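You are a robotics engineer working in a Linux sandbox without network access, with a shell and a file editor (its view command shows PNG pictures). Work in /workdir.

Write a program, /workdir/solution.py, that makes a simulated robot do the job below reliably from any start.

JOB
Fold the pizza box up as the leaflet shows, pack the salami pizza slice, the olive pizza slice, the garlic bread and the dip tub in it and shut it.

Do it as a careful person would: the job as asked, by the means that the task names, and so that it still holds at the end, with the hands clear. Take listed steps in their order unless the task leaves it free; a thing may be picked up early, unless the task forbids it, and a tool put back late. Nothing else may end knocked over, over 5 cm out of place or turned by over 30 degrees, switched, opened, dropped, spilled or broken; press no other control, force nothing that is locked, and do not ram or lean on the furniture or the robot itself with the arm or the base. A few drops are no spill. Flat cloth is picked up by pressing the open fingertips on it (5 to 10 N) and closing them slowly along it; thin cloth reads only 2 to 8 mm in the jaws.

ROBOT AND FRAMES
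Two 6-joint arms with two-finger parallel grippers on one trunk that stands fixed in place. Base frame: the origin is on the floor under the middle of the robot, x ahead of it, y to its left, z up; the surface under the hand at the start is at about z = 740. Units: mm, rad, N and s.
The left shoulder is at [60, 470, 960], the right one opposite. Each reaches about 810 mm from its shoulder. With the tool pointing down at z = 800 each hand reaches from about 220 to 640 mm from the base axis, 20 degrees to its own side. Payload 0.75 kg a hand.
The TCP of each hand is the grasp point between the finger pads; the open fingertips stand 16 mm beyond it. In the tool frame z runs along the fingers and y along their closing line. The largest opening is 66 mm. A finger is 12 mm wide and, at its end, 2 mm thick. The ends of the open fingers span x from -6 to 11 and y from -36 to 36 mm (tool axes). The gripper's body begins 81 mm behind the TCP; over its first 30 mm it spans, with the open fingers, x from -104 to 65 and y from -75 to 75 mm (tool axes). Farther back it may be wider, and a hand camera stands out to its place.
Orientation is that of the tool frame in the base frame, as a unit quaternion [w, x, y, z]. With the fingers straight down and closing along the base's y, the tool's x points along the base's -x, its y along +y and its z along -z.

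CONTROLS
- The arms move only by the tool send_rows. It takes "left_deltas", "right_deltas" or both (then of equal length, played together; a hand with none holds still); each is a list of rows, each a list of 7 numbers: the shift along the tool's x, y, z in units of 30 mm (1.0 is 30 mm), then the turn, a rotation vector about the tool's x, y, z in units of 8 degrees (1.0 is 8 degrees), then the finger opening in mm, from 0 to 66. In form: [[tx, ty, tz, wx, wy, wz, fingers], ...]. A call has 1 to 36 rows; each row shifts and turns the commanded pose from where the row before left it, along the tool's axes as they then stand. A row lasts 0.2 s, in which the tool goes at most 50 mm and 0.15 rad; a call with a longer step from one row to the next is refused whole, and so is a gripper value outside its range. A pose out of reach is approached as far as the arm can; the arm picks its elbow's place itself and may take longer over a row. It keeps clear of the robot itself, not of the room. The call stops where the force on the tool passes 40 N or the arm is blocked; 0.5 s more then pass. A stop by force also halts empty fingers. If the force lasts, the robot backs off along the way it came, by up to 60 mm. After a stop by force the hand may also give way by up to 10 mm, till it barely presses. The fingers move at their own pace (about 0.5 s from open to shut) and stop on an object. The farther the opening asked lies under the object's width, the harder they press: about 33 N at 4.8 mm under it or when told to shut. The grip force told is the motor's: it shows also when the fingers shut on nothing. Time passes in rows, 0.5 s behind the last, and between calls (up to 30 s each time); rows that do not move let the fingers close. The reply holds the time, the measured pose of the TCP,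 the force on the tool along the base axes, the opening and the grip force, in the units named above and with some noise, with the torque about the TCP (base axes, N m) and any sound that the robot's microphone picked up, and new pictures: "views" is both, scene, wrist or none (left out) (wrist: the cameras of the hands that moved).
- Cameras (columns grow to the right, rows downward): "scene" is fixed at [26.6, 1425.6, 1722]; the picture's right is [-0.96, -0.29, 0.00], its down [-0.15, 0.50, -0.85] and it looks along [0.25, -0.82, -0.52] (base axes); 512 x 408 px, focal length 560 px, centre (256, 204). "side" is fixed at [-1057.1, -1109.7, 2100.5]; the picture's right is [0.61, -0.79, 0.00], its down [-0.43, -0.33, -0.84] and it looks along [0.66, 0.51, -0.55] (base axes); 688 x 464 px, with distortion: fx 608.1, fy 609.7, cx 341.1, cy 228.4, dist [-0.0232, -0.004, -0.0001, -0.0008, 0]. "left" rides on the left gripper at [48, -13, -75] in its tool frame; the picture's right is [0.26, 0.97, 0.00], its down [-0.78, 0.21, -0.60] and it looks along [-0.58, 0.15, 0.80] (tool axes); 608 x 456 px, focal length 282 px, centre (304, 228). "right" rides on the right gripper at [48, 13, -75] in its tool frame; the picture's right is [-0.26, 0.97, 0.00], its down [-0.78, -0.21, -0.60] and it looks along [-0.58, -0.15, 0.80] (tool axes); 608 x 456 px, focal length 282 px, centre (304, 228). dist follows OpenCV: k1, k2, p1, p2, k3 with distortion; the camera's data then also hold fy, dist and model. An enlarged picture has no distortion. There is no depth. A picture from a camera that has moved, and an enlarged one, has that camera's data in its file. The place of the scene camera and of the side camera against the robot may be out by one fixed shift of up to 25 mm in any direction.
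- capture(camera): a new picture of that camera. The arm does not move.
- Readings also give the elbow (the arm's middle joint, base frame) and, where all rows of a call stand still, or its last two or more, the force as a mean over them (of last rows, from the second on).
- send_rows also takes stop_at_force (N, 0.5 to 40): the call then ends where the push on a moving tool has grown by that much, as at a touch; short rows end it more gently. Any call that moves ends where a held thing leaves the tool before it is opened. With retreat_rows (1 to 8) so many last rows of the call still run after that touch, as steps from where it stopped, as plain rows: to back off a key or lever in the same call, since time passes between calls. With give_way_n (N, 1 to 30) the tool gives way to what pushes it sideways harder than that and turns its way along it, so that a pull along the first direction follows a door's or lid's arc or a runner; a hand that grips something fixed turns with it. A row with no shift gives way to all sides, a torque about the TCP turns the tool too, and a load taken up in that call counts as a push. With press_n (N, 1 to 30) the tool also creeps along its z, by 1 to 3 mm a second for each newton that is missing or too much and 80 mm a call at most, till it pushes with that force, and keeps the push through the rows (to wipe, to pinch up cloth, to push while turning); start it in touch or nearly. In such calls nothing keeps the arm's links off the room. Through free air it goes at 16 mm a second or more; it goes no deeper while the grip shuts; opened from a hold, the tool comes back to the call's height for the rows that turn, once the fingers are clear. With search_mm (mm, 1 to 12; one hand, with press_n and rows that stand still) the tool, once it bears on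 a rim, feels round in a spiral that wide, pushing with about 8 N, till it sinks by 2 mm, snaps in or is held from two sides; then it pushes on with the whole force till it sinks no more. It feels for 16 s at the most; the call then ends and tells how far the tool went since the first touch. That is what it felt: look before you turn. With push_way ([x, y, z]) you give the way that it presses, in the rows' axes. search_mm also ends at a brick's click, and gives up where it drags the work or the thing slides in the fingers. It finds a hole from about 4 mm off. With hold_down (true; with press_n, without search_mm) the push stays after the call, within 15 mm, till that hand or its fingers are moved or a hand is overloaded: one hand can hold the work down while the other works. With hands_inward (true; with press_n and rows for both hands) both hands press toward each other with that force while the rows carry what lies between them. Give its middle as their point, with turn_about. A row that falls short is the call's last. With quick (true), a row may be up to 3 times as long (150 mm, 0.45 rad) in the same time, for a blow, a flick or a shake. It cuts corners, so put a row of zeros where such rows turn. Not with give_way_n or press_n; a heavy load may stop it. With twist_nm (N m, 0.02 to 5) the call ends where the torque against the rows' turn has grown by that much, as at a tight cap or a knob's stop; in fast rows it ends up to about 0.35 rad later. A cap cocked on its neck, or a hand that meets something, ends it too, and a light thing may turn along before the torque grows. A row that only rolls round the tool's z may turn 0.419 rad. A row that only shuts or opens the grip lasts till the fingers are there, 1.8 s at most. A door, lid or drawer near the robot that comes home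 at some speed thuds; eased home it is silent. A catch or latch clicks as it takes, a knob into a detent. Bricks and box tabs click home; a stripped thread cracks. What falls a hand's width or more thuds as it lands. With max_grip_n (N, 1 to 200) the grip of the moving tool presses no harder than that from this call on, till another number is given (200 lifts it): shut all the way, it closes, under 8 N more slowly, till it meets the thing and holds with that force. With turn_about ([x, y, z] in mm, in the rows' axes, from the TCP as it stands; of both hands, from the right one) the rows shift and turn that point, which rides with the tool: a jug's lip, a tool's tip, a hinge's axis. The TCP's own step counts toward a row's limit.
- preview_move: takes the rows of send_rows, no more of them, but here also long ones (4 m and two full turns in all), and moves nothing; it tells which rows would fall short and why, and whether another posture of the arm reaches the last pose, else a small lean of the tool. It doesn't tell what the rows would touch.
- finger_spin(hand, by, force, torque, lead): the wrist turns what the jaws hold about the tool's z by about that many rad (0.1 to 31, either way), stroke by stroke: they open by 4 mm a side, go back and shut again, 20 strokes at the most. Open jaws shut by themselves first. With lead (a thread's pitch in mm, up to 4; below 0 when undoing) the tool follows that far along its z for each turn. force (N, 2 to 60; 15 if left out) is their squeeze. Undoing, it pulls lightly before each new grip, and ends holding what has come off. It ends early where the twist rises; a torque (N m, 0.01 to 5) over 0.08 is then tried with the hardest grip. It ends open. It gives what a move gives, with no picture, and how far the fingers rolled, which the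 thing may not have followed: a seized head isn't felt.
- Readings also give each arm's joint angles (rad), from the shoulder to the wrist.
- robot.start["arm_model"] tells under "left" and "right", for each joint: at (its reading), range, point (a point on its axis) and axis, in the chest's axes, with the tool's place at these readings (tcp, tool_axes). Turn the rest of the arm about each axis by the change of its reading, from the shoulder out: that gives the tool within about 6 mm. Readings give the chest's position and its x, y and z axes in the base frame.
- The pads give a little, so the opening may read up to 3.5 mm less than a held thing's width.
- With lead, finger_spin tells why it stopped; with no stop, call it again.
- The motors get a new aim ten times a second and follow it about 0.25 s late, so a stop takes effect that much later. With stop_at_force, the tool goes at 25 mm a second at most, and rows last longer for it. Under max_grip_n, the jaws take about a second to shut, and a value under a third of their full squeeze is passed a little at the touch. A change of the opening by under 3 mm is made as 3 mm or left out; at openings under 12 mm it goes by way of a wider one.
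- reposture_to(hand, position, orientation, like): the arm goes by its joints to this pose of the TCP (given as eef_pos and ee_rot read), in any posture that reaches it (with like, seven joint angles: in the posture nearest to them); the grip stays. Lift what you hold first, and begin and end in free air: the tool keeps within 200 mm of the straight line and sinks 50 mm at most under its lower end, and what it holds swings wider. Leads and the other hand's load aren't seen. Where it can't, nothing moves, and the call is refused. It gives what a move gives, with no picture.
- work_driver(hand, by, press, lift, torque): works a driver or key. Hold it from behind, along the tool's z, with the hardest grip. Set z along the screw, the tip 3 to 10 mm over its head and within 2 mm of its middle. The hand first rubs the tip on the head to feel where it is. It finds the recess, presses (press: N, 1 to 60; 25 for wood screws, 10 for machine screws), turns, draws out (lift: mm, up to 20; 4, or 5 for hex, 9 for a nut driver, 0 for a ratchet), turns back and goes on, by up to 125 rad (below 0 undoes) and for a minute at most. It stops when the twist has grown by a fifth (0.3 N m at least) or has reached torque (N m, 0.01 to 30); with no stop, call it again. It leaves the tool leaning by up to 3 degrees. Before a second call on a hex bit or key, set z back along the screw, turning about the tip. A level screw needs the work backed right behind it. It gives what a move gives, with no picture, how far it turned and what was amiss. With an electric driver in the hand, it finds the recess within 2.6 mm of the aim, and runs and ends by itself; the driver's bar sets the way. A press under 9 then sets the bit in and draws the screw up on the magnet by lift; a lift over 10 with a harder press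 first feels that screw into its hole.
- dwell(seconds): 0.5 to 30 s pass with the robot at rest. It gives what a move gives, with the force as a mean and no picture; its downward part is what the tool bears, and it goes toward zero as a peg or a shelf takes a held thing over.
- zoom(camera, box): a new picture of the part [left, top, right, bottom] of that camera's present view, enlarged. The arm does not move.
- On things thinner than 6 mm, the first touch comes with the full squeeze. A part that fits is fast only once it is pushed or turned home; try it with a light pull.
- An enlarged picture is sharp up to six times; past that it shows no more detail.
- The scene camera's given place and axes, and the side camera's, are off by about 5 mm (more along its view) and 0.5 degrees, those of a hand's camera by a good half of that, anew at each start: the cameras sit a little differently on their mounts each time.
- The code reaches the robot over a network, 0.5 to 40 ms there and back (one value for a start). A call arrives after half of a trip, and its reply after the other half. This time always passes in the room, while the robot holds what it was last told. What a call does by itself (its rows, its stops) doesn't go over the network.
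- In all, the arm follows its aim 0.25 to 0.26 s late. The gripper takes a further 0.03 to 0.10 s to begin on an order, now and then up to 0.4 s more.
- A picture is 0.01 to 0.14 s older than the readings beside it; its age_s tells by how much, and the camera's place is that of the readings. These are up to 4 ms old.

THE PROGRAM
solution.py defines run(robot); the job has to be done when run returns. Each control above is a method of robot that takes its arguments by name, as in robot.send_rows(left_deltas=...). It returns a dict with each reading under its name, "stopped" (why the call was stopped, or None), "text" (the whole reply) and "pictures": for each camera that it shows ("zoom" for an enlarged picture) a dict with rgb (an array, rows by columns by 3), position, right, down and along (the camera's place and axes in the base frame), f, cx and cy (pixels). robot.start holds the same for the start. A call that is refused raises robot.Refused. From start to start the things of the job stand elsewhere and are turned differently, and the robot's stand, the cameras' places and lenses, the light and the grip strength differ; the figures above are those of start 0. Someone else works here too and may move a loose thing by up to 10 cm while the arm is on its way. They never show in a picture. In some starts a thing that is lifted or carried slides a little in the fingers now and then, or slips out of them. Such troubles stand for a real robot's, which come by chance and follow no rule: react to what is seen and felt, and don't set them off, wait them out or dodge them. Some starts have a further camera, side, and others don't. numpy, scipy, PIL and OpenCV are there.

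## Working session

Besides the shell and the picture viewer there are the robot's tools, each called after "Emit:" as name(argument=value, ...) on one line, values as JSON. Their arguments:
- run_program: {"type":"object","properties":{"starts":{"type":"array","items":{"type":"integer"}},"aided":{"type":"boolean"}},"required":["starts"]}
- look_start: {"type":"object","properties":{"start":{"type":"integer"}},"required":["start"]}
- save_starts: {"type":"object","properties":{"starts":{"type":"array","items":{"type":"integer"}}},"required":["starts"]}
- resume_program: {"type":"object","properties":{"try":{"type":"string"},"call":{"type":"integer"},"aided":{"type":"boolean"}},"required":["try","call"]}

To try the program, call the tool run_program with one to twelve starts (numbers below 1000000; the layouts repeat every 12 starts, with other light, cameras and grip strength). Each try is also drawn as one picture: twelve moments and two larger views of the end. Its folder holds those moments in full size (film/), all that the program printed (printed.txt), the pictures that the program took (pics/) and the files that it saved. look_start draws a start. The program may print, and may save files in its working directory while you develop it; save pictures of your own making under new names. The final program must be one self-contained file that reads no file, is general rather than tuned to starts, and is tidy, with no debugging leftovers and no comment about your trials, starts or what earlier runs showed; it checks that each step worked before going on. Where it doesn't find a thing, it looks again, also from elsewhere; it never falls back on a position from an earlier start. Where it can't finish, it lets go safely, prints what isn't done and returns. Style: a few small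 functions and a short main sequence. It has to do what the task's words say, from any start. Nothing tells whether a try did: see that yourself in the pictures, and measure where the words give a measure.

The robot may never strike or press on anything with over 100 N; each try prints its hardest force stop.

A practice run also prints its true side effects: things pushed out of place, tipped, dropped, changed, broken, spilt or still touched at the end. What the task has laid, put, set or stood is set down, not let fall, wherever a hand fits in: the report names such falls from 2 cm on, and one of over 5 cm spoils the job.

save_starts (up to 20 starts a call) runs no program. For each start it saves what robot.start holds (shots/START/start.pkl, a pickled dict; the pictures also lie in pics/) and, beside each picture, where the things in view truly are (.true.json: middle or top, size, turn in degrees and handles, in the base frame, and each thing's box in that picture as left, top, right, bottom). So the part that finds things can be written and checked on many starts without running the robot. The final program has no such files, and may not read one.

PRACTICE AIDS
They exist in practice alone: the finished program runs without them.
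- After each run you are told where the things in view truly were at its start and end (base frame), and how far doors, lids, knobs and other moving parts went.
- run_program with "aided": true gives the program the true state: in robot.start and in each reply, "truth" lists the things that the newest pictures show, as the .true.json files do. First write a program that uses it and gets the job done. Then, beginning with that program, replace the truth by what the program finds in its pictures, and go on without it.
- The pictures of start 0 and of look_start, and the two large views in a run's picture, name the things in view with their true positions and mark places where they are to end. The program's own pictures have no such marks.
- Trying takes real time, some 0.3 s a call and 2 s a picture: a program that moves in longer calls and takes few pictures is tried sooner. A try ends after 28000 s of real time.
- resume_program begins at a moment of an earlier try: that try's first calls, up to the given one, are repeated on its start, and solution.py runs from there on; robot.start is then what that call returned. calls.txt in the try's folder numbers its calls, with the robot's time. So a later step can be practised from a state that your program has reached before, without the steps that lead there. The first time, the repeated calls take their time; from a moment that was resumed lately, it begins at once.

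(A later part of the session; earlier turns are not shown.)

```bash
cd /workdir && ls src dev && wc -l src/* && cat src/f_fold.py
```

```text
dev:
__pycache__
an1.py
an2.py
an3.py
an4.py
arms.py
base0.py
bite.py
bites.py
bites2.py
brief.py
build.py
cands.py
coll.py
dbg.py
exp.py
fooddata.py
fooddata2.py
foodtest.py
groundtest.py
harness.py
kin.py
model.py
mont.py
pic.py
plantest.py
proxy.py
refit.py
steps.py
top.py
walltest.py

src:
a_core.py
b_model.py
c_vision.py
d_arm.py
e_look.py
f_fold.py
g_food.py
h_steps.py
  103 src/a_core.py
   66 src/b_model.py
  165 src/c_vision.py
  164 src/d_arm.py
  101 src/e_look.py
  361 src/f_fold.py
  230 src/g_food.py
  125 src/h_steps.py
 1315 total
# ---------------------------------------------------------------- handling the card

Flap = namedtuple('Flap', 'crease edge width way seen_from')


def flap(crease, x, y, outward, width, way, seen_from=-25):
    """A flap, worked at the point (x, y) of its crease, with the tool's y pointing out (1) or in (-1).

    While it is low, its slope shows best from `seen_from` mm outside the crease.
    """
    return Flap(crease, shift(x, y, CARD) @ turn(Z, outward), width, way, seen_from)


FAR_SIDE = flap('far side', -96.5, 0, 180, 48.3, -1)
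NEAR_SIDE = flap('near side', 96.5, 0, 0, 48.3, 1)
FRONT = flap('front', 0, -101.7, -90, 47.9, 1)
WALL_TOP = flap('wall top', 0, -149.6, -90, 54.4, 1)
NEAR_WING = flap('near wing', 91.7, 225, 0, 40.7, 1, 60)
FAR_WING = flap('far wing', -91.7, 250, 180, 40.7, -1, 70)
LID_FLAP = flap('lid flap', 0, 343, 90, 40.5, -1)
NEAR_HOLD, FAR_HOLD, FRONT_HOLD = tool((99, 20, 26), -Z, X), tool((-99, 20, 26), -Z, X), tool((20, -98, 27), -Z, -Y)


def leaning(flap, x, z, tilt, gap=0):
    """The tool's pose with its inner fingertip at (x, z) from the crease, the fingers pointing out by `tilt`."""
    along = (sin(tilt), 0, -cos(tilt))
    return flap.edge @ tool((x, 0, z), along, flap.way * X, at=TIP - flap.way * gap / 2 * Y)


def bring(arm, poses, width):
    """Takes the shut hand along these poses, going on after a stop as long as it holds something this wide."""
    for _ in range(6):
        nearest = np.argmin([norm(pose[:3, 3] - arm.at[:3, 3]) for pose in poses])
        if arm.glide(poses[nearest:], 0):
            return arm.opening >= width - 1
        arm.follow([(arm.aim, 0)] * 12)         # time for empty fingers to shut
        if arm.opening < width - 1:
            break
    return False


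def drag(arm, x, y):
    """Drags the flat blank under two fingertips till its far side lies at (x, y) and faces clear of the arm's line."""
    for _ in range(8):
        pose = arm.box.pose
        askew = six(inv(on_table(0, 0, 172)) @ pose)[5]
        goal = pose @ turn(Z, -max(askew, 0))
        goal[:2, 3] += (x, y) - (goal @ FAR_SIDE.edge)[:2, 3]
        ways = {v: (apply(inv(pose) @ goal, v * Y) - v * Y) * (1, 1, 0) for v in (20, 300)}
        v = 20 if norm(ways[20]) > 30 else 300 if askew > 8 else None
        if v is None:
            return
        start = tool((0, v, CARD), -Z, X)
        arm.travel(shift(z=90) @ start, 40)
        arm.move(shift(z=12) @ start)
        arm.press([(start, 40)] * 4, 5)
        arm.press([(pose, 40) for pose in between(start, shift(*ways[v] * 1.15) @ start, 10)], 5)
        arm.box.pose = pose @ (shift(*ways[v]) if v == 20 else turn(Z, -np.degrees(ways[v][0] / v)))
        hover(arm, shift(z=150) @ start, reach=80, swing=16)
    raise NotDone('the blank could not be dragged into place')


def carry(arm, x, y, hold=NEAR_HOLD):
    """Slides the box to (x, y) by one of its walls, and turns it square to the robot."""
    goal = on_table(x, y)
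    for _ in range(3):
        off = six(inv(goal) @ arm.box.pose)
        if norm(off[:2]) < 15 and abs(off[5]) < 4:
            return
        hover(arm, shift(-hold[0, 3] / 4, 0, 120) @ hold)
        arm.move(shift(z=35) @ hold, 40)
        arm.move(hold, within=3)
        arm.grip(0, 20)
        if arm.opening > .8:
            arm.follow([(pose, 0) for pose in between(hold, inv(arm.box.pose) @ goal @ hold, 12, 3)])
            arm.box.pose = laid_flat(arm.pose(arm.joints) @ inv(hold))
        arm.grip(40)
        arm.rise()
    if norm((goal - arm.box.pose)[:2, 3]) > 30:
        raise NotDone('the box could not be slid into place')


def pin(arm, x, y, along, closing, force):
    """Holds the card down at (x, y) with the shut fingers till the hand is next moved."""
    hover(arm, tool((x, y, 110), along, closing))
    arm.move(tool((x, y, 12), along, closing), 0)
    for _ in range(3):
        if arm.press([(tool((x, y, CARD), along, closing), 0)] * 5, force, hold_down=True):
            return
    raise NotDone('the box could not be held down')


def fingertips(arm, flap):
    """Where the inner and the outer one of the open fingertips are, from a flap's crease."""
    tips = TIP + np.outer((-1, 1), flap.way * OPEN / 2 * Y)
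    return apply(inv(laid_flat(arm.box.pose) @ flap.edge) @ arm.pose(arm.joints), tips)


def level(arm, flap, press, tilt):
    """Rocks the pressing hand till one fingertip bears on the card and the other on the table; gives that tilt."""
    def feel():
        press(tilt)
        inner, outer = fingertips(arm, flap)[:, 2]
        heights.append(outer)
        return inner - outer

    heights = []
    step = feel()
    while tilt < 3 and (step > CARD or heights[-1] < min(heights[-4:]) + .4):
        tilt += .7
        step = feel()
    table = min(heights[-4:])
    while tilt > -8 and step < CARD + .2 and heights[-1] > table + .25:
        tilt -= .6
        step = feel()
    return tilt


def wedge(arm, flap, force):
    """Raises a low flap: one fingertip pins the card behind the crease with `force`, the other lifts the flap's edge.

    To get hold of an edge that lies flat, the outer fingertip slides up to it on the table and squeezes hard.
    """
    angle = arm.box.angles[flap.crease]
    flat, behind = angle < 12, OPEN - flap.width * cos(angle)
    tilt, x = (-6, 7 - behind) if flat else (0, 5 - behind)
    keep = min(6, OPEN - 9 - flap.width)
    shoulder = apply(inv(arm.box.pose @ flap.edge), arm.pivots[1])
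    down = flap.edge[:3, :3] @ (.35 * min(unit(shoulder[:2])[0], 0), 0, -1)     # a pressing arm tends to stretch

    def pose(x, z, tilt):
        return leaning(flap, x, z + max(0, -OPEN * sin(tilt) - CARD), tilt, OPEN)

    def press(tilt, force=force):
        return arm.press([(pose(x, 1, tilt), OPEN)] * 2, force, down)

    def least_gap(tilt):
        """The opening that keeps the inner fingertip out of the crease."""
        lift = max(0, flap.width * sin(angle) - 6) + keep * sin(max(tilt, 0))
        return np.sqrt(flap.width ** 2 - lift ** 2) + keep * cos(tilt)

    arm.move(pose(x, 55, tilt), OPEN)
    arm.move(pose(x, 7, tilt), within=1.5)
    arm.follow([(pose(x, z, tilt), OPEN) for z in ramp(7, 1, 3)])
    x -= 0 if flat else 3
    bears = press(tilt, 4) and press(tilt, 8)
    while bears and flat and fingertips(arm, flap)[1, 0] > flap.width - 3 and x > -behind - 30:
        x -= 3
        bears = press(tilt, 8)
    bears = bears and press(tilt, 12) and press(tilt)
    if bears and flat:
        tilt = level(arm, flap, press, tilt)
    squeeze, push = (25, 4) if flat else (9, 10)
    if bears and arm.press([(pose(x, 1, tilt), max(least_gap(0), flat * 54))] * 3, force, down, max_grip_n=squeeze):
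        tilts = np.r_[ramp(tilt, 10, 8), ramp(10, 22 if angle < 6 else 30, 8)]
        gaps = [max(least_gap(t), flat * (arm.opening - 3 - (k + 1) // 3 * 3)) for k, t in enumerate(tilts)]
        path = [(pose(x - min(push, 2 * k + 2), 1, t), gaps[k]) for k, t in enumerate(tilts)]
        if all(arm.press(part, force, flap.edge[:3, :3] @ (-.2, 0, -1)) for part in (path[:8], path[8:])):
            arm.wait(3)
    x, tilt = fingertips(arm, flap)[0, 0], np.degrees(np.arcsin(arm.aim[:3, 2] @ flap.edge[:3, 0]))
    arm.press([(pose(x, 1, tilt), arm.gap)] * 4, 3)
    arm.follow([(pose(x, 12, tilt), OPEN)] * 2, max_grip_n=200)
    arm.move(pose(x, 75, tilt / 2))


def overbend(arm, flap, most):
    """Pinches a steep flap near its edge and bends it far past upright, so that it springs back to upright."""
    angle = arm.box.angles[flap.crease]
    low = max(7, flap.width * sin(angle) - 15)
    x = (flap.width * cos(angle) + low * cos(angle) / sin(angle)) / 2
    radius = flap.width * (1 - sin(angle)) + low
    lean = np.degrees(np.arctan((99 + radius) / 75)) - 4

    def pose(bend, radius=radius):
        return leaning(flap, x + radius * cos(bend), radius * sin(bend) - CARD / 2, min(bend - 90, lean))

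    arm.move(pose(90, 70), 56)
    arm.move(pose(90, low), within=2)
    arm.follow([(pose(90, z), 0) for z in (low, low, *ramp(low, radius, 5))], max_grip_n=15)
    if arm.opening > .8:
        if arm.follow([(pose(bend), 0) for bend in (90, *ramp(90, most, 17))], max_grip_n=200):
            arm.wait(4)
        reached = 90 + np.degrees(np.arcsin(arm.aim[:3, 2] @ flap.edge[:3, 0]))
        arm.follow([(pose(bend), 0) for bend in ramp(reached, 90, 12)])
    arm.grip(36)
    arm.rise()


def fold(arm, flap, goal, put_back, most=156):
    """Works on a flap till it rests at `goal` degrees or more; `put_back` returns the box to where this is done."""
    def look():
        last = arm.box.angles[flap.crease]
        options = [{flap.crease: angle} for angle in ANY_ANGLE if angle > last - 25]
        hover(arm, leaning(flap, flap.seen_from if last < 50 else -25, 100, 0), options)
        arm.box.angles[flap.crease] = min(arm.box.angles[flap.crease], 88)
        return arm.box.angles[flap.crease]

    put_back()
    place, forces = arm.box.pose @ flap.edge, cycle((15, 20))
    for _ in range(50):
        angle = look()
        if angle >= goal:
            return
        if norm((arm.box.pose @ flap.edge - place)[:2, 3]) > 30:
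            put_back()
            hover(arm, leaning(flap, -25, 100, 0))
        if angle < 54:
            wedge(arm, flap, next(forces) if angle < 6 else 15)
        else:
            overbend(arm, flap, most)
            goal -= 3 * (angle > 70)        # a flap that has been bent over twice gains little more
    raise NotDone(f'the {flap.crease} does not stay up')


def turn_ear(arm, u, v):
    """Pinches the ear at the corner (u, v) of the box and rolls it far inward, so that it springs back to square."""
    ear = f"{'near' if u > 0 else 'far'} {'back' if v > 0 else 'front'} ear"

    def pose(bend, z=22):
        outward = np.array([u * cos(bend), v * sin(bend), 0])
        return tool((u * (96.5 - 38 * sin(bend)), v * (98.2 + 38 * cos(bend)), z), -Z, -v * outward)

    for angles in [(-5,)] + 4 * [(-5, 25, 55)]:
        hover(arm, pose(0, 100), options=[{ear: angle} for angle in angles])
        angle = arm.box.angles[ear]
        arm.move(shift(2 * u) @ pose(angle, 60), 30)
        arm.move(shift(2 * u) @ pose(angle), within=2)
        arm.grip(0)
        rolled = arm.opening > .8 and arm.follow([(pose(bend), 0) for bend in ramp(angle, 150, 22)])
        if rolled:
            arm.wait(4)
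            rolled = arm.opening > .8
            arm.follow([(pose(bend), 0) for bend in ramp(150, 90, 9)])
        arm.grip(24)
        arm.rise()
        if rolled:
            arm.box.angles[ear] = 86
            return
    raise NotDone(f'the {ear} could not be turned in')


def roll_over(arm):
    """Gets a fingertip under the inner wall and pushes it up, over the ears and down into the box."""
    way = np.array([(112, 11, 35, 0), (93, 11, 35, 0), (84, 20, 35, 0), (72, 32, 35, 0), (59, 44, 35, 0),
                    (45, 56, 30, 25), (31, 64, 25, 50), (5, 70, 20, 50), (-12, 69, 18, 50), (-24, 65, 15, 50),
                    (-31, 56, 12, 50), (-33, 46, 10, 50), (-32, 38, 7, 42), (-29, 31, 5, 36), (-20, 21, 0, 24),
                    (-9, 16, 0, 12)], float)    # fingertip from the front crease, lean of the fingers, opening
    hover(arm, leaning(FRONT, 90, 110, -20))
    arm.move(leaning(FRONT, 115, 55, -35), 0)
    arm.move(leaning(FRONT, 112, 11, -35), within=2)
    steps = np.concatenate([ramp(a, b, int(norm((b - a)[:2]) / 7) + 2) for a, b in zip(way, way[1:])])
    return arm.follow([(leaning(FRONT, x, z, -lean, gap), gap) for x, z, lean, gap in steps]) and arm.grip(0)


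def click_home(arm):
    """Squeezes the doubled wall low down and rocks it till both tabs have clicked into the floor."""
    def pose(x, z, tilt=0):
        return leaning(FRONT, x, z, tilt)

    arm.clicks = 0
    for low in (5, 3, 7, 4):
        arm.follow([(pose(-11, 16), 26)] * 2 + [(pose(-11, z), 26) for z in ramp(16, low, 4)])
        arm.follow([(pose(-8, low + 1), 0)] * 3)
        for tilt in (-8, 4, -8, 4, -8, 4, 0):
            arm.follow([(p, 0) for p in between(arm.aim, pose(-5, low + 1, tilt), degrees=2.5)])
        if arm.clicks >= 2:
            break
    arm.grip(30)
    arm.rise()
    return arm.clicks >= 2


def sweep(arm, flap):
    """Wipes an upright flap over flat with one fingertip, so that it springs back to lean inward."""
    def pose(bend):
        return leaning(flap, 30 * cos(bend) + 3.5 * sin(bend), 30 * sin(bend) - 3.5 * cos(bend) - CARD / 2, 0)

    for _ in range(3):
        hover(arm, leaning(flap, -40, 100, 0), options=[{flap.crease: angle} for angle in (70, 85, 100)])
        if arm.box.angles[flap.crease] > 96:
            return
        arm.move(shift(z=45) @ pose(60), 0)
        arm.move(pose(60), within=3)
        if arm.follow([(pose(bend), 0) for bend in ramp(60, 176, 19)]):
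            arm.wait(4)
            arm.follow([(pose(bend), 0) for bend in ramp(176, 80, 8)])
        arm.rise()
    raise NotDone(f'the {flap.crease} does not lean inward')


def lift_back(arm):
    """Swings the back wall and the lid up by the near wing, and lets them sink back to rest."""
    def pose(bend, z=18):
        tilt = min(.55 * bend, 35)
        return tool(apply(turn(X, bend, (0, 101.7, CARD / 2)), (93.5, 250, z)), (0, sin(tilt), -cos(tilt)), X)

    for _ in range(3):
        hover(arm, shift(-25) @ pose(0, 100))
        arm.move(pose(0, 60), 30)
        arm.move(pose(0), within=3)
        arm.grip(0, 15)
        lifted = arm.opening > .8 and arm.follow([(pose(bend), 0) for bend in ramp(0, 91, 24)])
        if lifted:
            arm.wait(4)
            arm.follow([(pose(bend), 0) for bend in ramp(91, 50, 9)])
        arm.grip(30)
        arm.move(arm.aim @ shift(z=-60))
        arm.rise(200)
        hover(arm, tool((-30, 290, 220), -Z, X), options=[{'back': angle} for angle in (0, 15, 30, 45)])
        if arm.box.angles['back'] > 15:
            return
    raise NotDone('the back wall could not be raised')


def lid_angles(slope):
    back = min(.87 * slope, 91)
    return {'back': back, 'lid': slope - back}


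def lid_pose(slope):
    """The pose in which the shut fingers bear on the outside of the lid, near its end, when it has this slope."""
    lid, tilt = panel_frames(dict.fromkeys(PANELS, 0) | lid_angles(slope))['lid'], np.interp(slope, (90, 180), (15, 40))
    point = apply(lid, (0, 344.5, 0)) + (0, 2, -18) if slope < 90 else apply(lid, (0, 326.5, -2))
    return tool(point, (0, -sin(tilt), -cos(tilt)), -Y)


def get_behind_lid(arm, slope):
    start = lid_pose(slope) @ shift(y=-25)
    _, y, z = apply(start, TIP)
    arm.rise(min(z + 110, 290))
    hover(arm, tool((0, y, min(z + 130, 290)), -Z, X))
    arm.travel(shift(z=50) @ start, 0)
    arm.move(start, within=3)


def push_lid(arm, start, end):
    return bring(arm, [lid_pose(slope) for slope in ramp(start, end, int(abs(end - start) / 3) + 1)], 0)


def swing_lid(left, right, slope):
    """Pushes the open lid past upright while the other hand holds the box; gives the lid's slope then."""
    left.travel(shift(z=55) @ FRONT_HOLD, 34)
    left.move(FRONT_HOLD, within=2)
    left.grip(0)
    get_behind_lid(right, slope)
    push_lid(right, slope, 120)
    left.grip(44)
    left.move(turn(X, 20, apply(left.aim, TIP)) @ left.aim)     # upright, the rising hand would catch the flap
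    return 120


def tuck_lid(left, right, slope):
    """Lowers the lid while the other hand pushes its flap in behind the front wall; gives the lid's slope then."""
    ready = tool((0, -116, 66), (0, 1.7, -1), -X)
    left.travel(shift(0, -30, 30) @ ready, 0)
    left.move(ready, within=2)
    get_behind_lid(right, slope)
    push_lid(right, slope, 162)
    left.move(shift(y=30) @ left.aim, within=2)
    push_lid(right, 162, 171)
    return 171
```

```bash
cd /workdir; ls runs | tail -20; diff solution.py tmp/final_095.py && echo same
```

```text
095_start100
095_start101
095_start102
095_start103
095_start104
095_start105
095_start106
095_start107
095_start108
095_start109
095_start110
095_start111
096_start107
097_start107
098_start107
099_start9
100_start107
101_start107
102_start107
103_start107
same
```

```bash
cd /workdir && cat src/a_core.py src/b_model.py src/d_arm.py src/e_look.py
```

```text
"""Folds the pizza box as the leaflet shows, packs the four foods in it and shuts it.

Lengths are in mm and angles in degrees, except for the joints (rad).  The box's frame has its origin under the
middle of its floor, x toward the robot ("near"), y toward the lid ("back") and z up.
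"""
from collections import namedtuple
from itertools import cycle, product
from types import SimpleNamespace

import cv2
import numpy as np
from numpy.linalg import inv, norm
from scipy.optimize import least_squares
from scipy.spatial.transform import Rotation

TABLE = 740
BOARD = 752                 # top of the board that the food lies on
TABLE_EDGE = 265            # nearer to the robot than this there may be no table
BOARD_EDGE = 150            # farther to the left than this the board with the food may lie
CARD = 3                    # thickness of the card
OPEN = 66                   # widest opening of the fingers
TIP = (2, 0, 18)            # the end of the shut fingers, in the tool's frame
X, Y, Z = np.eye(3)


class NotDone(Exception):
    """A step could not be finished."""


# ---------------------------------------------------------------- frames

def sin(degrees):
    return np.sin(np.radians(degrees))


def cos(degrees):
    return np.cos(np.radians(degrees))


def unit(v):
    return np.asarray(v, float) / norm(v, axis=-1, keepdims=True)


def rotation(vector):
    return Rotation.from_rotvec(vector, degrees=True).as_matrix()


def rotation_vector(T):
    return Rotation.from_matrix(T[:3, :3]).as_rotvec(degrees=True)


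def frame(axes, origin):
    T = np.eye(4)
    T[:3, :3], T[:3, 3] = axes, origin
    return T


def shift(x=0, y=0, z=0):
    return frame(np.eye(3), (x, y, z))


def turn(axis, degrees, point=(0, 0, 0)):
    R = rotation(unit(axis) * degrees)
    return frame(R, point - R @ point)


def nudge(d):
    """The frame of a shift and a rotation vector, given as six numbers."""
    return frame(rotation(d[3:]), d[:3])


def six(T):
    return np.r_[T[:3, 3], rotation_vector(T)]


def apply(T, points):
    return np.asarray(points, float) @ T[:3, :3].T + T[:3, 3]


def on_table(x, y, yaw=180):
    return shift(x, y, TABLE) @ turn(Z, yaw)


def tool(place, along, closing, at=TIP):
    """The tool's pose with its point `at` on `place` and the fingers pointing `along`."""
    z = unit(along)
    y = unit(closing - z * (z @ closing))
    R = np.c_[np.cross(y, z), y, z]
    return frame(R, place - R @ at)


def between(A, B, step=20, degrees=6):
    """Poses that take the fingertips straight from A to B."""
    a, b, spin = apply(A, TIP), apply(B, TIP), rotation_vector(inv(A) @ B)
    n = int(max(norm(b - a) / step, norm(spin) / degrees)) + 1
    turned = [(t, A[:3, :3] @ rotation(spin * t)) for t in ramp(0, 1, n)]
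    return [frame(R, a + t * (b - a) - R @ TIP) for t, R in turned]


def ramp(start, end, n):
    return np.linspace(start, end, n + 1)[1:]


# ---------------------------------------------------------------- the shape of the box

def mirrored(half):
    return [(-x, y) for x, y in half[::-1]]


def make_panels():
    """For each panel of the flat blank: the panel it hangs on, a point and the axis of its crease, and its outline."""
    halves = {'floor': (None, (0, 0), X, [(96.5, -101.7), (96.5, 101.7)]),
              'front': ('floor', (0, -101.7), -X, [(98.2, -151.1), (98.2, -101.7)]),
              'wall top': ('front', (0, -149.6), -X, [(94.2, -156.4), (94.2, -151.1)]),
              'inner wall': ('wall top', (0, -156.4), -X,
                             [(36, -204), (38, -207.2), (68, -207.2), (70, -204), (90.8, -204), (94, -156.4)]),
              'back': ('floor', (0, 101.7), X, [(96.8, 101.7), (96.8, 151.3)]),
              'lid': ('back', (0, 149.8), X, [(93.3, 151.3), (93.3, 344.5)]),
              'lid flap': ('lid', (0, 343), X, [(87.8, 344.5), (76, 383.5)])}
    panels = {name: (*hinge, half + mirrored(half)) for name, (*hinge, half) in halves.items()}
    side = [(96.5, -99.7), (144.8, -99.7), (144.8, 99.7), (96.5, 99.7)]
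    front_ear = [(100.5, -159.5), (132.8, -159.5), (142.8, -139.5), (142.8, -99.7), (100.5, -99.7)]
    back_ear = [(100.5, 99.7), (142.8, 99.7), (142.8, 135), (132.8, 153.7), (100.5, 153.7)]
    wing = [(93.3, 156), (102, 159), (111.8, 166), (122, 181), (132.4, 200), (132.4, 321.7), (93.3, 337)]
    for s, end, place in ((1, 'near', list), (-1, 'far', mirrored)):
        panels[end + ' side'] = ('floor', (s * 96.5, 0), -s * Y, place(side))
        panels[end + ' front ear'] = (end + ' side', (0, -98.2), -X, place(front_ear))
        panels[end + ' back ear'] = (end + ' side', (0, 98.2), X, place(back_ear))
        panels[end + ' wing'] = ('lid', (s * 91.7, 0), -s * Y, place(wing))
    return panels


def make_rims():
    """Points along the edges of both faces of each panel: place, direction and the panel's number."""
    rims = []
    for k, (*_, outline) in enumerate(PANELS.values()):
        for a, b in zip(np.array(outline), np.roll(outline, -1, 0)):
            n = int(norm(b - a) / 5)
            rims += [(*(a + (b - a) * (i + .5) / n), z, *unit(b - a), 0, k) for i in range(n) for z in (0, CARD)]
    rims = np.array(rims)
    return rims[:, :3], rims[:, 3:6], rims[:, 6].astype(int)


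def make_sheet():
    """A map of the flat blank, two cells to the mm: bit k is set where panel k lies."""
    sheet = np.zeros((1600, 1600), np.int32)
    for k, (*_, outline) in enumerate(PANELS.values()):
        sheet |= cv2.fillPoly(np.zeros_like(sheet), [np.int32(np.array(outline) * 2 + 800.5)], 1 << k)
    return sheet


def panel_frames(angles):
    """Where each panel of the flat blank has gone when the creases are bent by these angles."""
    frames = {None: np.eye(4)}
    for name, (parent, point, axis, _) in PANELS.items():
        frames[name] = frames[parent] @ turn(axis, angles[name], (*point, CARD / 2))
    return {name: frames[name] for name in PANELS}


def hangs_on(name):
    return [] if name is None else [name] + hangs_on(PANELS[name][0])


PANELS = make_panels()
RIM_POINTS, RIM_DIRECTIONS, RIM_PANELS = make_rims()
SHEET = make_sheet()
MOVED_BY = np.array([[crease in hangs_on(name) for crease in PANELS] for name in PANELS])


# ---------------------------------------------------------------- the arms

JOINTS = [0, 1, 3, 4, 5, 6]
SLACK = np.radians([.17, .95, .48, .14, .3, .23])       # by how much friction holds each joint back
NUDGE = np.radians(.3)                                  # how much more a joint that sticks is sent each time
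PLAY = np.array([.05, .05, .4, .1, .1, .15])


class Arm:
    """One arm and its camera.  It takes and tells poses in the box's frame."""

    def __init__(self, robot, name, box):
        model, chest = robot.start['arm_model'][name], np.array(robot.start['chest position'])
        self.robot, self.name, self.box = robot, name, box
        self.zero, self.limits = np.array(model['at'])[JOINTS], np.array(model['range'])[JOINTS].T
        self.pivots, self.axes = np.array(model['point'])[JOINTS] + chest, unit(np.array(model['axis'])[JOINTS])
        self.home = frame(Rotation.from_matrix(np.transpose(model['tool_axes'])).as_matrix(), model['tcp'] + chest)
        self.errors = np.zeros(18)      # of the joints' readings, the arm's base and the camera's mount
        self.gap, self.clicks = OPEN, 0
        self.read(robot.start)
        self.mount = inv(self.reading) @ camera_frame(robot.start['pictures'][name])
        self.start_afresh()

    def read(self, reply):
        w, x, y, z = reply[self.name + '_ee_rot']
        self.reading = frame(Rotation.from_quat([x, y, z, w]).as_matrix(), reply[self.name + '_eef_pos'])
        self.joints = self.solve(self.reading, np.array(reply[self.name + '_joint angles'])[JOINTS])[0]
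        self.opening = reply[self.name + '_finger_gap']
        self.clicks += reply['text'].count('click')
        return reply

    def start_afresh(self):
        self.aimed, self.sent, self.lag, self.target = self.joints, self.joints, np.zeros(6), self.pose(self.joints)

    def chain(self, joints):
        """The tool's pose at these joint readings, and how it moves with each of them."""
        T, pivots, axes = np.eye(4), [], []
        turns = Rotation.from_rotvec(self.axes * (joints - self.zero)[:, None]).as_matrix()
        for R, pivot, axis in zip(turns, self.pivots, self.axes):
            pivots.append(apply(T, pivot))
            axes.append(T[:3, :3] @ axis)
            T = T @ frame(R, pivot - R @ pivot)
        T = T @ self.home
        return T, np.c_[np.cross(axes, T[:3, 3] - pivots), 200 * np.array(axes)].T

    def solve(self, T, joints):
        """The joint readings for a tool pose, found from a guess, and how far they fall short."""
        for _ in range(40):
            now, J = self.chain(joints)
            miss = np.r_[T[:3, 3] - now[:3, 3], 200 * np.radians(rotation_vector(T @ inv(now)))]
            if norm(miss) < .02:
                break
            step = np.linalg.solve(J.T @ J + 4 * np.eye(6), J.T @ miss)
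            joints = np.clip(joints + step * min(1, .4 / abs(step).max()), *self.limits)
        return joints, norm(miss)

    def base(self):
        return shift(*self.pivots[1]) @ nudge(self.errors[6:12]) @ shift(*-self.pivots[1])

    def pose(self, joints):
        """Where the tool truly is, in the robot's frame."""
        return self.base() @ self.chain(joints + np.radians(self.errors[:6]))[0]

    def camera(self, joints):
        return self.pose(joints) @ nudge(self.errors[12:]) @ self.mount

    def reach(self, pose, guess):
        offsets = np.radians(self.errors[:6])
        joints, miss = self.solve(inv(self.base()) @ self.box.pose @ pose, guess + offsets)
        return joints - offsets, miss

    def posture(self, pose):
        """The joints for a pose, elbow up and wrist down, and how far they fall short."""
        x, y, _ = apply(self.box.pose @ pose, TIP) - self.pivots[1]
        waist = np.arctan2(y, x) * self.axes[0, 2]
        found = [self.reach(pose, np.array([waist, .3, 1.4, 0, 1.3, roll])) for roll in (0, -2, 2)]
        return min(found, key=lambda f: f[1] + .1 * abs(f[0][3]) + .01 * abs(f[0][5]))

    def manages(self, poses, joints):
        """Whether the arm can follow these poses from a posture, with some play left in each joint."""
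        for pose in poses:
            joints, miss = self.reach(pose, joints)
            if miss > .5 or (np.minimum(joints - self.limits[0], self.limits[1] - joints) < PLAY).any():
                return False
        return True

    @property
    def aim(self):
        return inv(self.box.pose) @ self.target

    @property
    def at(self):
        return inv(self.box.pose) @ self.pose(self.joints)

    def rows(self, path, pressing):
        """Rows for send_rows; each joint is sent ahead by its slack, on the side that it is moving to."""
        rows, last = [], self.chain(self.sent)[0]
        for pose, self.gap in path:
            joints = self.reach(pose, self.aimed)[0]
            if not pressing:
                self.lag = np.clip(self.lag + (joints - self.aimed) / np.radians(.12), -1, 1)
            self.aimed, self.sent, self.target = joints, joints + SLACK * self.lag, self.box.pose @ pose
            for step in between(last, self.chain(self.sent)[0], 44, 8):
                rows.append([*(six(inv(last) @ step) / np.repeat([30, 8], 3)).tolist(), float(self.gap)])
                last = step
        return rows

    def follow(self, path, **options):
        """Plays a list of (pose, opening) and tells whether the arm got through it."""
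        rows = self.rows(path, 'press_n' in options)
        for k in range(0, len(rows), 36):
            reply = self.read(self.robot.send_rows(**{self.name + '_deltas': rows[k:k + 36]}, **options))
            if reply['stopped'] or 'out of reach' in reply['text']:
                self.start_afresh()
                return False
        return True

    def press(self, path, force, way=-Z, **options):
        return self.follow(path, press_n=force, push_way=(unit(way) @ self.aim[:3, :3]).tolist(), **options)

    def grip(self, gap, force=200):
        return self.follow([(self.aim, gap)] * 2, max_grip_n=force)

    def glide(self, poses, gap):
        """Follows poses through free air, where the readings tell what the motors were last sent."""
        before = self.joints
        if not self.follow([(pose, self.gap if gap is None else gap) for pose in poses]):
            return False
        moved = (abs(self.lag) > .99) & (abs(self.joints - before) > np.radians(.3))
        stuck = self.sent - np.clip(self.sent, self.joints - SLACK, self.joints + SLACK)
        self.sent = np.where(moved, self.joints + SLACK * self.lag, self.sent - np.clip(stuck, -NUDGE, NUDGE))
        self.aimed = self.joints
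        self.lag = np.clip((self.sent - self.joints) / SLACK, -1, 1)
        return True

    def move(self, pose, gap=None, within=8):
        """Goes straight to a pose, and tells whether the fingertips came that near to it."""
        for _ in range(3):
            self.glide(between(self.aim, pose), gap)
            if norm(apply(self.at, TIP) - apply(pose, TIP)) < within:
                return True
        return False

    def rise(self, height=90, gap=None):
        lift = height - apply(self.aim, TIP)[2]
        if lift > 10:
            self.move(shift(z=lift) @ self.aim, gap, within=15)

    def travel(self, pose, gap=None):
        """Goes to a pose, the fingertips on a straight line and the wrist turning as its joints allow."""
        goal, end = self.posture(pose)[0], apply(pose, TIP)
        for _ in range(3):
            start, path = apply(self.aim, TIP), []
            for t in ramp(0, 1, int(max(norm(end - start) / 30, norm(goal - self.aimed) / .12)) + 1):
                R = (inv(self.box.pose) @ self.pose(self.aimed + t * (goal - self.aimed)))[:3, :3]
                path.append(frame(R, start + t * (end - start) - R @ TIP))
            if self.glide(path, gap):
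                return

    def wait(self, seconds):
        self.read(self.robot.dwell(seconds=seconds))

    def look(self):
        return View(self.robot.capture(camera=self.name)['pictures'][self.name], self.camera(self.joints))
# ---------------------------------------------------------------- knowing where the box and the hands are

ERROR_SPREAD = np.array([1, .4, .4, 2, 2, 3, 4, 4, 3, .2, .2, .2, .4, .4, .4, .3, .3, .3])
ANY_ANGLE = (0, 15, 30, 45, 60, 75, 90, 105)


def camera_place(view, mount):
    """Where the camera sits on the hand, from the sharp corners of the two open fingertips in its picture."""
    rays, corners = [], [(7, OPEN / 2, 16), (7, -OPEN / 2, 16)]
    for corner in corners:
        edges = corner + np.array([(0, 0, 0), (-10, 0, 0), (3, 4 * np.sign(corner[1]), -10)])
        tip, *beside = view.project(apply(inv(mount), edges))
        window = tip + np.stack(np.meshgrid(*[np.arange(-28, 28, .25)] * 2), -1)
        red = view.sample(view.rgb[..., 0], window)
        _, patches = cv2.connectedComponents(np.uint8(red < np.percentile(red, (5, 80)) @ (.55, .45)))
        finger = window[patches == np.bincount(patches[patches > 0]).argmax()]
        pixel = finger[(finger @ unit(tip - beside).sum(0)).argmax()]
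        rays.append(mount[:3, :3] @ unit([*(pixel - view.centre), view.f]))
    across = [np.eye(3) - np.outer(ray, ray) for ray in rays]
    return np.linalg.solve(sum(across), sum(A @ corner for A, corner in zip(across, corners)))


def calibrate(arm, sightings):
    """Finds the errors of the arm's readings, and the box's place, that best explain several sightings of it."""
    data, guess = [], arm.box.pose
    for joints, view, fit in sightings:
        seen = inv(view.camera) @ fit.box
        wobble = np.array([six(inv(seen) @ nudge(d) @ seen) for d in np.diag([.4, .4, .4, .1, .1, .1])])
        data.append((joints, seen, np.linalg.cholesky(inv(inv(fit.weight + np.eye(6) / 100) + wobble.T @ wobble))))

    def misfit(x):
        arm.errors, arm.box.pose = x[:18] * ERROR_SPREAD, guess @ shift(*x[18:20]) @ turn(Z, x[20])
        return np.concatenate([x[:18]] + [six(inv(arm.camera(q) @ seen) @ arm.box.pose) @ W for q, seen, W in data])

    misfit(least_squares(misfit, np.r_[arm.errors / ERROR_SPREAD, 0, 0, 0], loss='soft_l1', f_scale=3).x)
    arm.target = arm.pose(arm.aimed)


def laid_flat(pose):
    return on_table(*pose[:2, 3], np.degrees(np.arctan2(pose[1, 0], pose[0, 0])))


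def visit(arm, x, y, height, heading, lean=(0, 0)):
    """Takes the open hand to a place over the table, in the robot's frame, with its camera facing `heading`."""
    pose = tool((x, y, TABLE + height), (*lean, -1), np.array([-sin(heading), cos(heading), 0]))
    arm.rise(min(height, 110))
    arm.travel(inv(arm.box.pose) @ pose, OPEN)


def survey(arm, views, enough, reach=80, swing=10):
    """Visits places to look at the flat blank from, till `enough` of them have shown it."""
    sightings, places = [], []
    for place in views:
        visit(arm, *place)
        view = arm.look()
        fit = locate(view, arm.box.pose, [arm.box.angles], reach, swing, sure=False)
        if fit:
            places.append(camera_place(view, arm.mount))
            sightings.append((arm.joints, view, fit))
            arm.box.pose, arm.mount[:3, 3] = laid_flat(fit.box), np.median(places, 0)
            calibrate(arm, sightings)
        if len(sightings) == enough:
            return
    if len(sightings) < enough / 2:
        raise NotDone('the blank was not found')


def sight(arm, options=({},), reach=40, swing=8):
    """Looks for the box near where it was, notes its pose and the creases that were in doubt, and tells if it could."""
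    box = arm.box
    fit = locate(arm.look(), laid_flat(box.pose), [box.angles | option for option in options], reach, swing)
    if fit:
        box.pose = fit.box
        box.angles |= {crease: fit.angles[crease] for crease in options[0]}
    return fit is not None


def find_box(arm, options=({},)):
    """Looks for the box from high up, from one place after another."""
    x, y = arm.box.pose[:2, 3]
    views = {'right': [(x - 90, y - 60, 260, 0), (x - 40, y - 160, 240, 50), (x - 90, y - 20, 200, -50)],
             'left': [(x - 30, max(y + 200, 40), 220, -90), (x - 80, max(y + 160, 40), 260, -40)]}
    for (reach, swing), view in product(((130, 30), (230, 60)), views[arm.name]):
        visit(arm, *view)
        if sight(arm, options, reach, swing):
            return
    raise NotDone('the box was lost from sight')


def hover(arm, pose, options=({},), reach=40, swing=8):
    """Takes the hand to a pose over the box and makes sure of the box from there, if need be from higher up."""
    for again in (False, True, True):
        arm.rise(min(apply(pose, TIP)[2], 80))
        arm.travel(pose, OPEN)
        if not sight(arm, options, reach, swing):
            if again:
                return
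            find_box(arm, options)
        if norm(apply(arm.aim, TIP) - apply(pose, TIP)) < 30:
            return
    arm.travel(pose)
```

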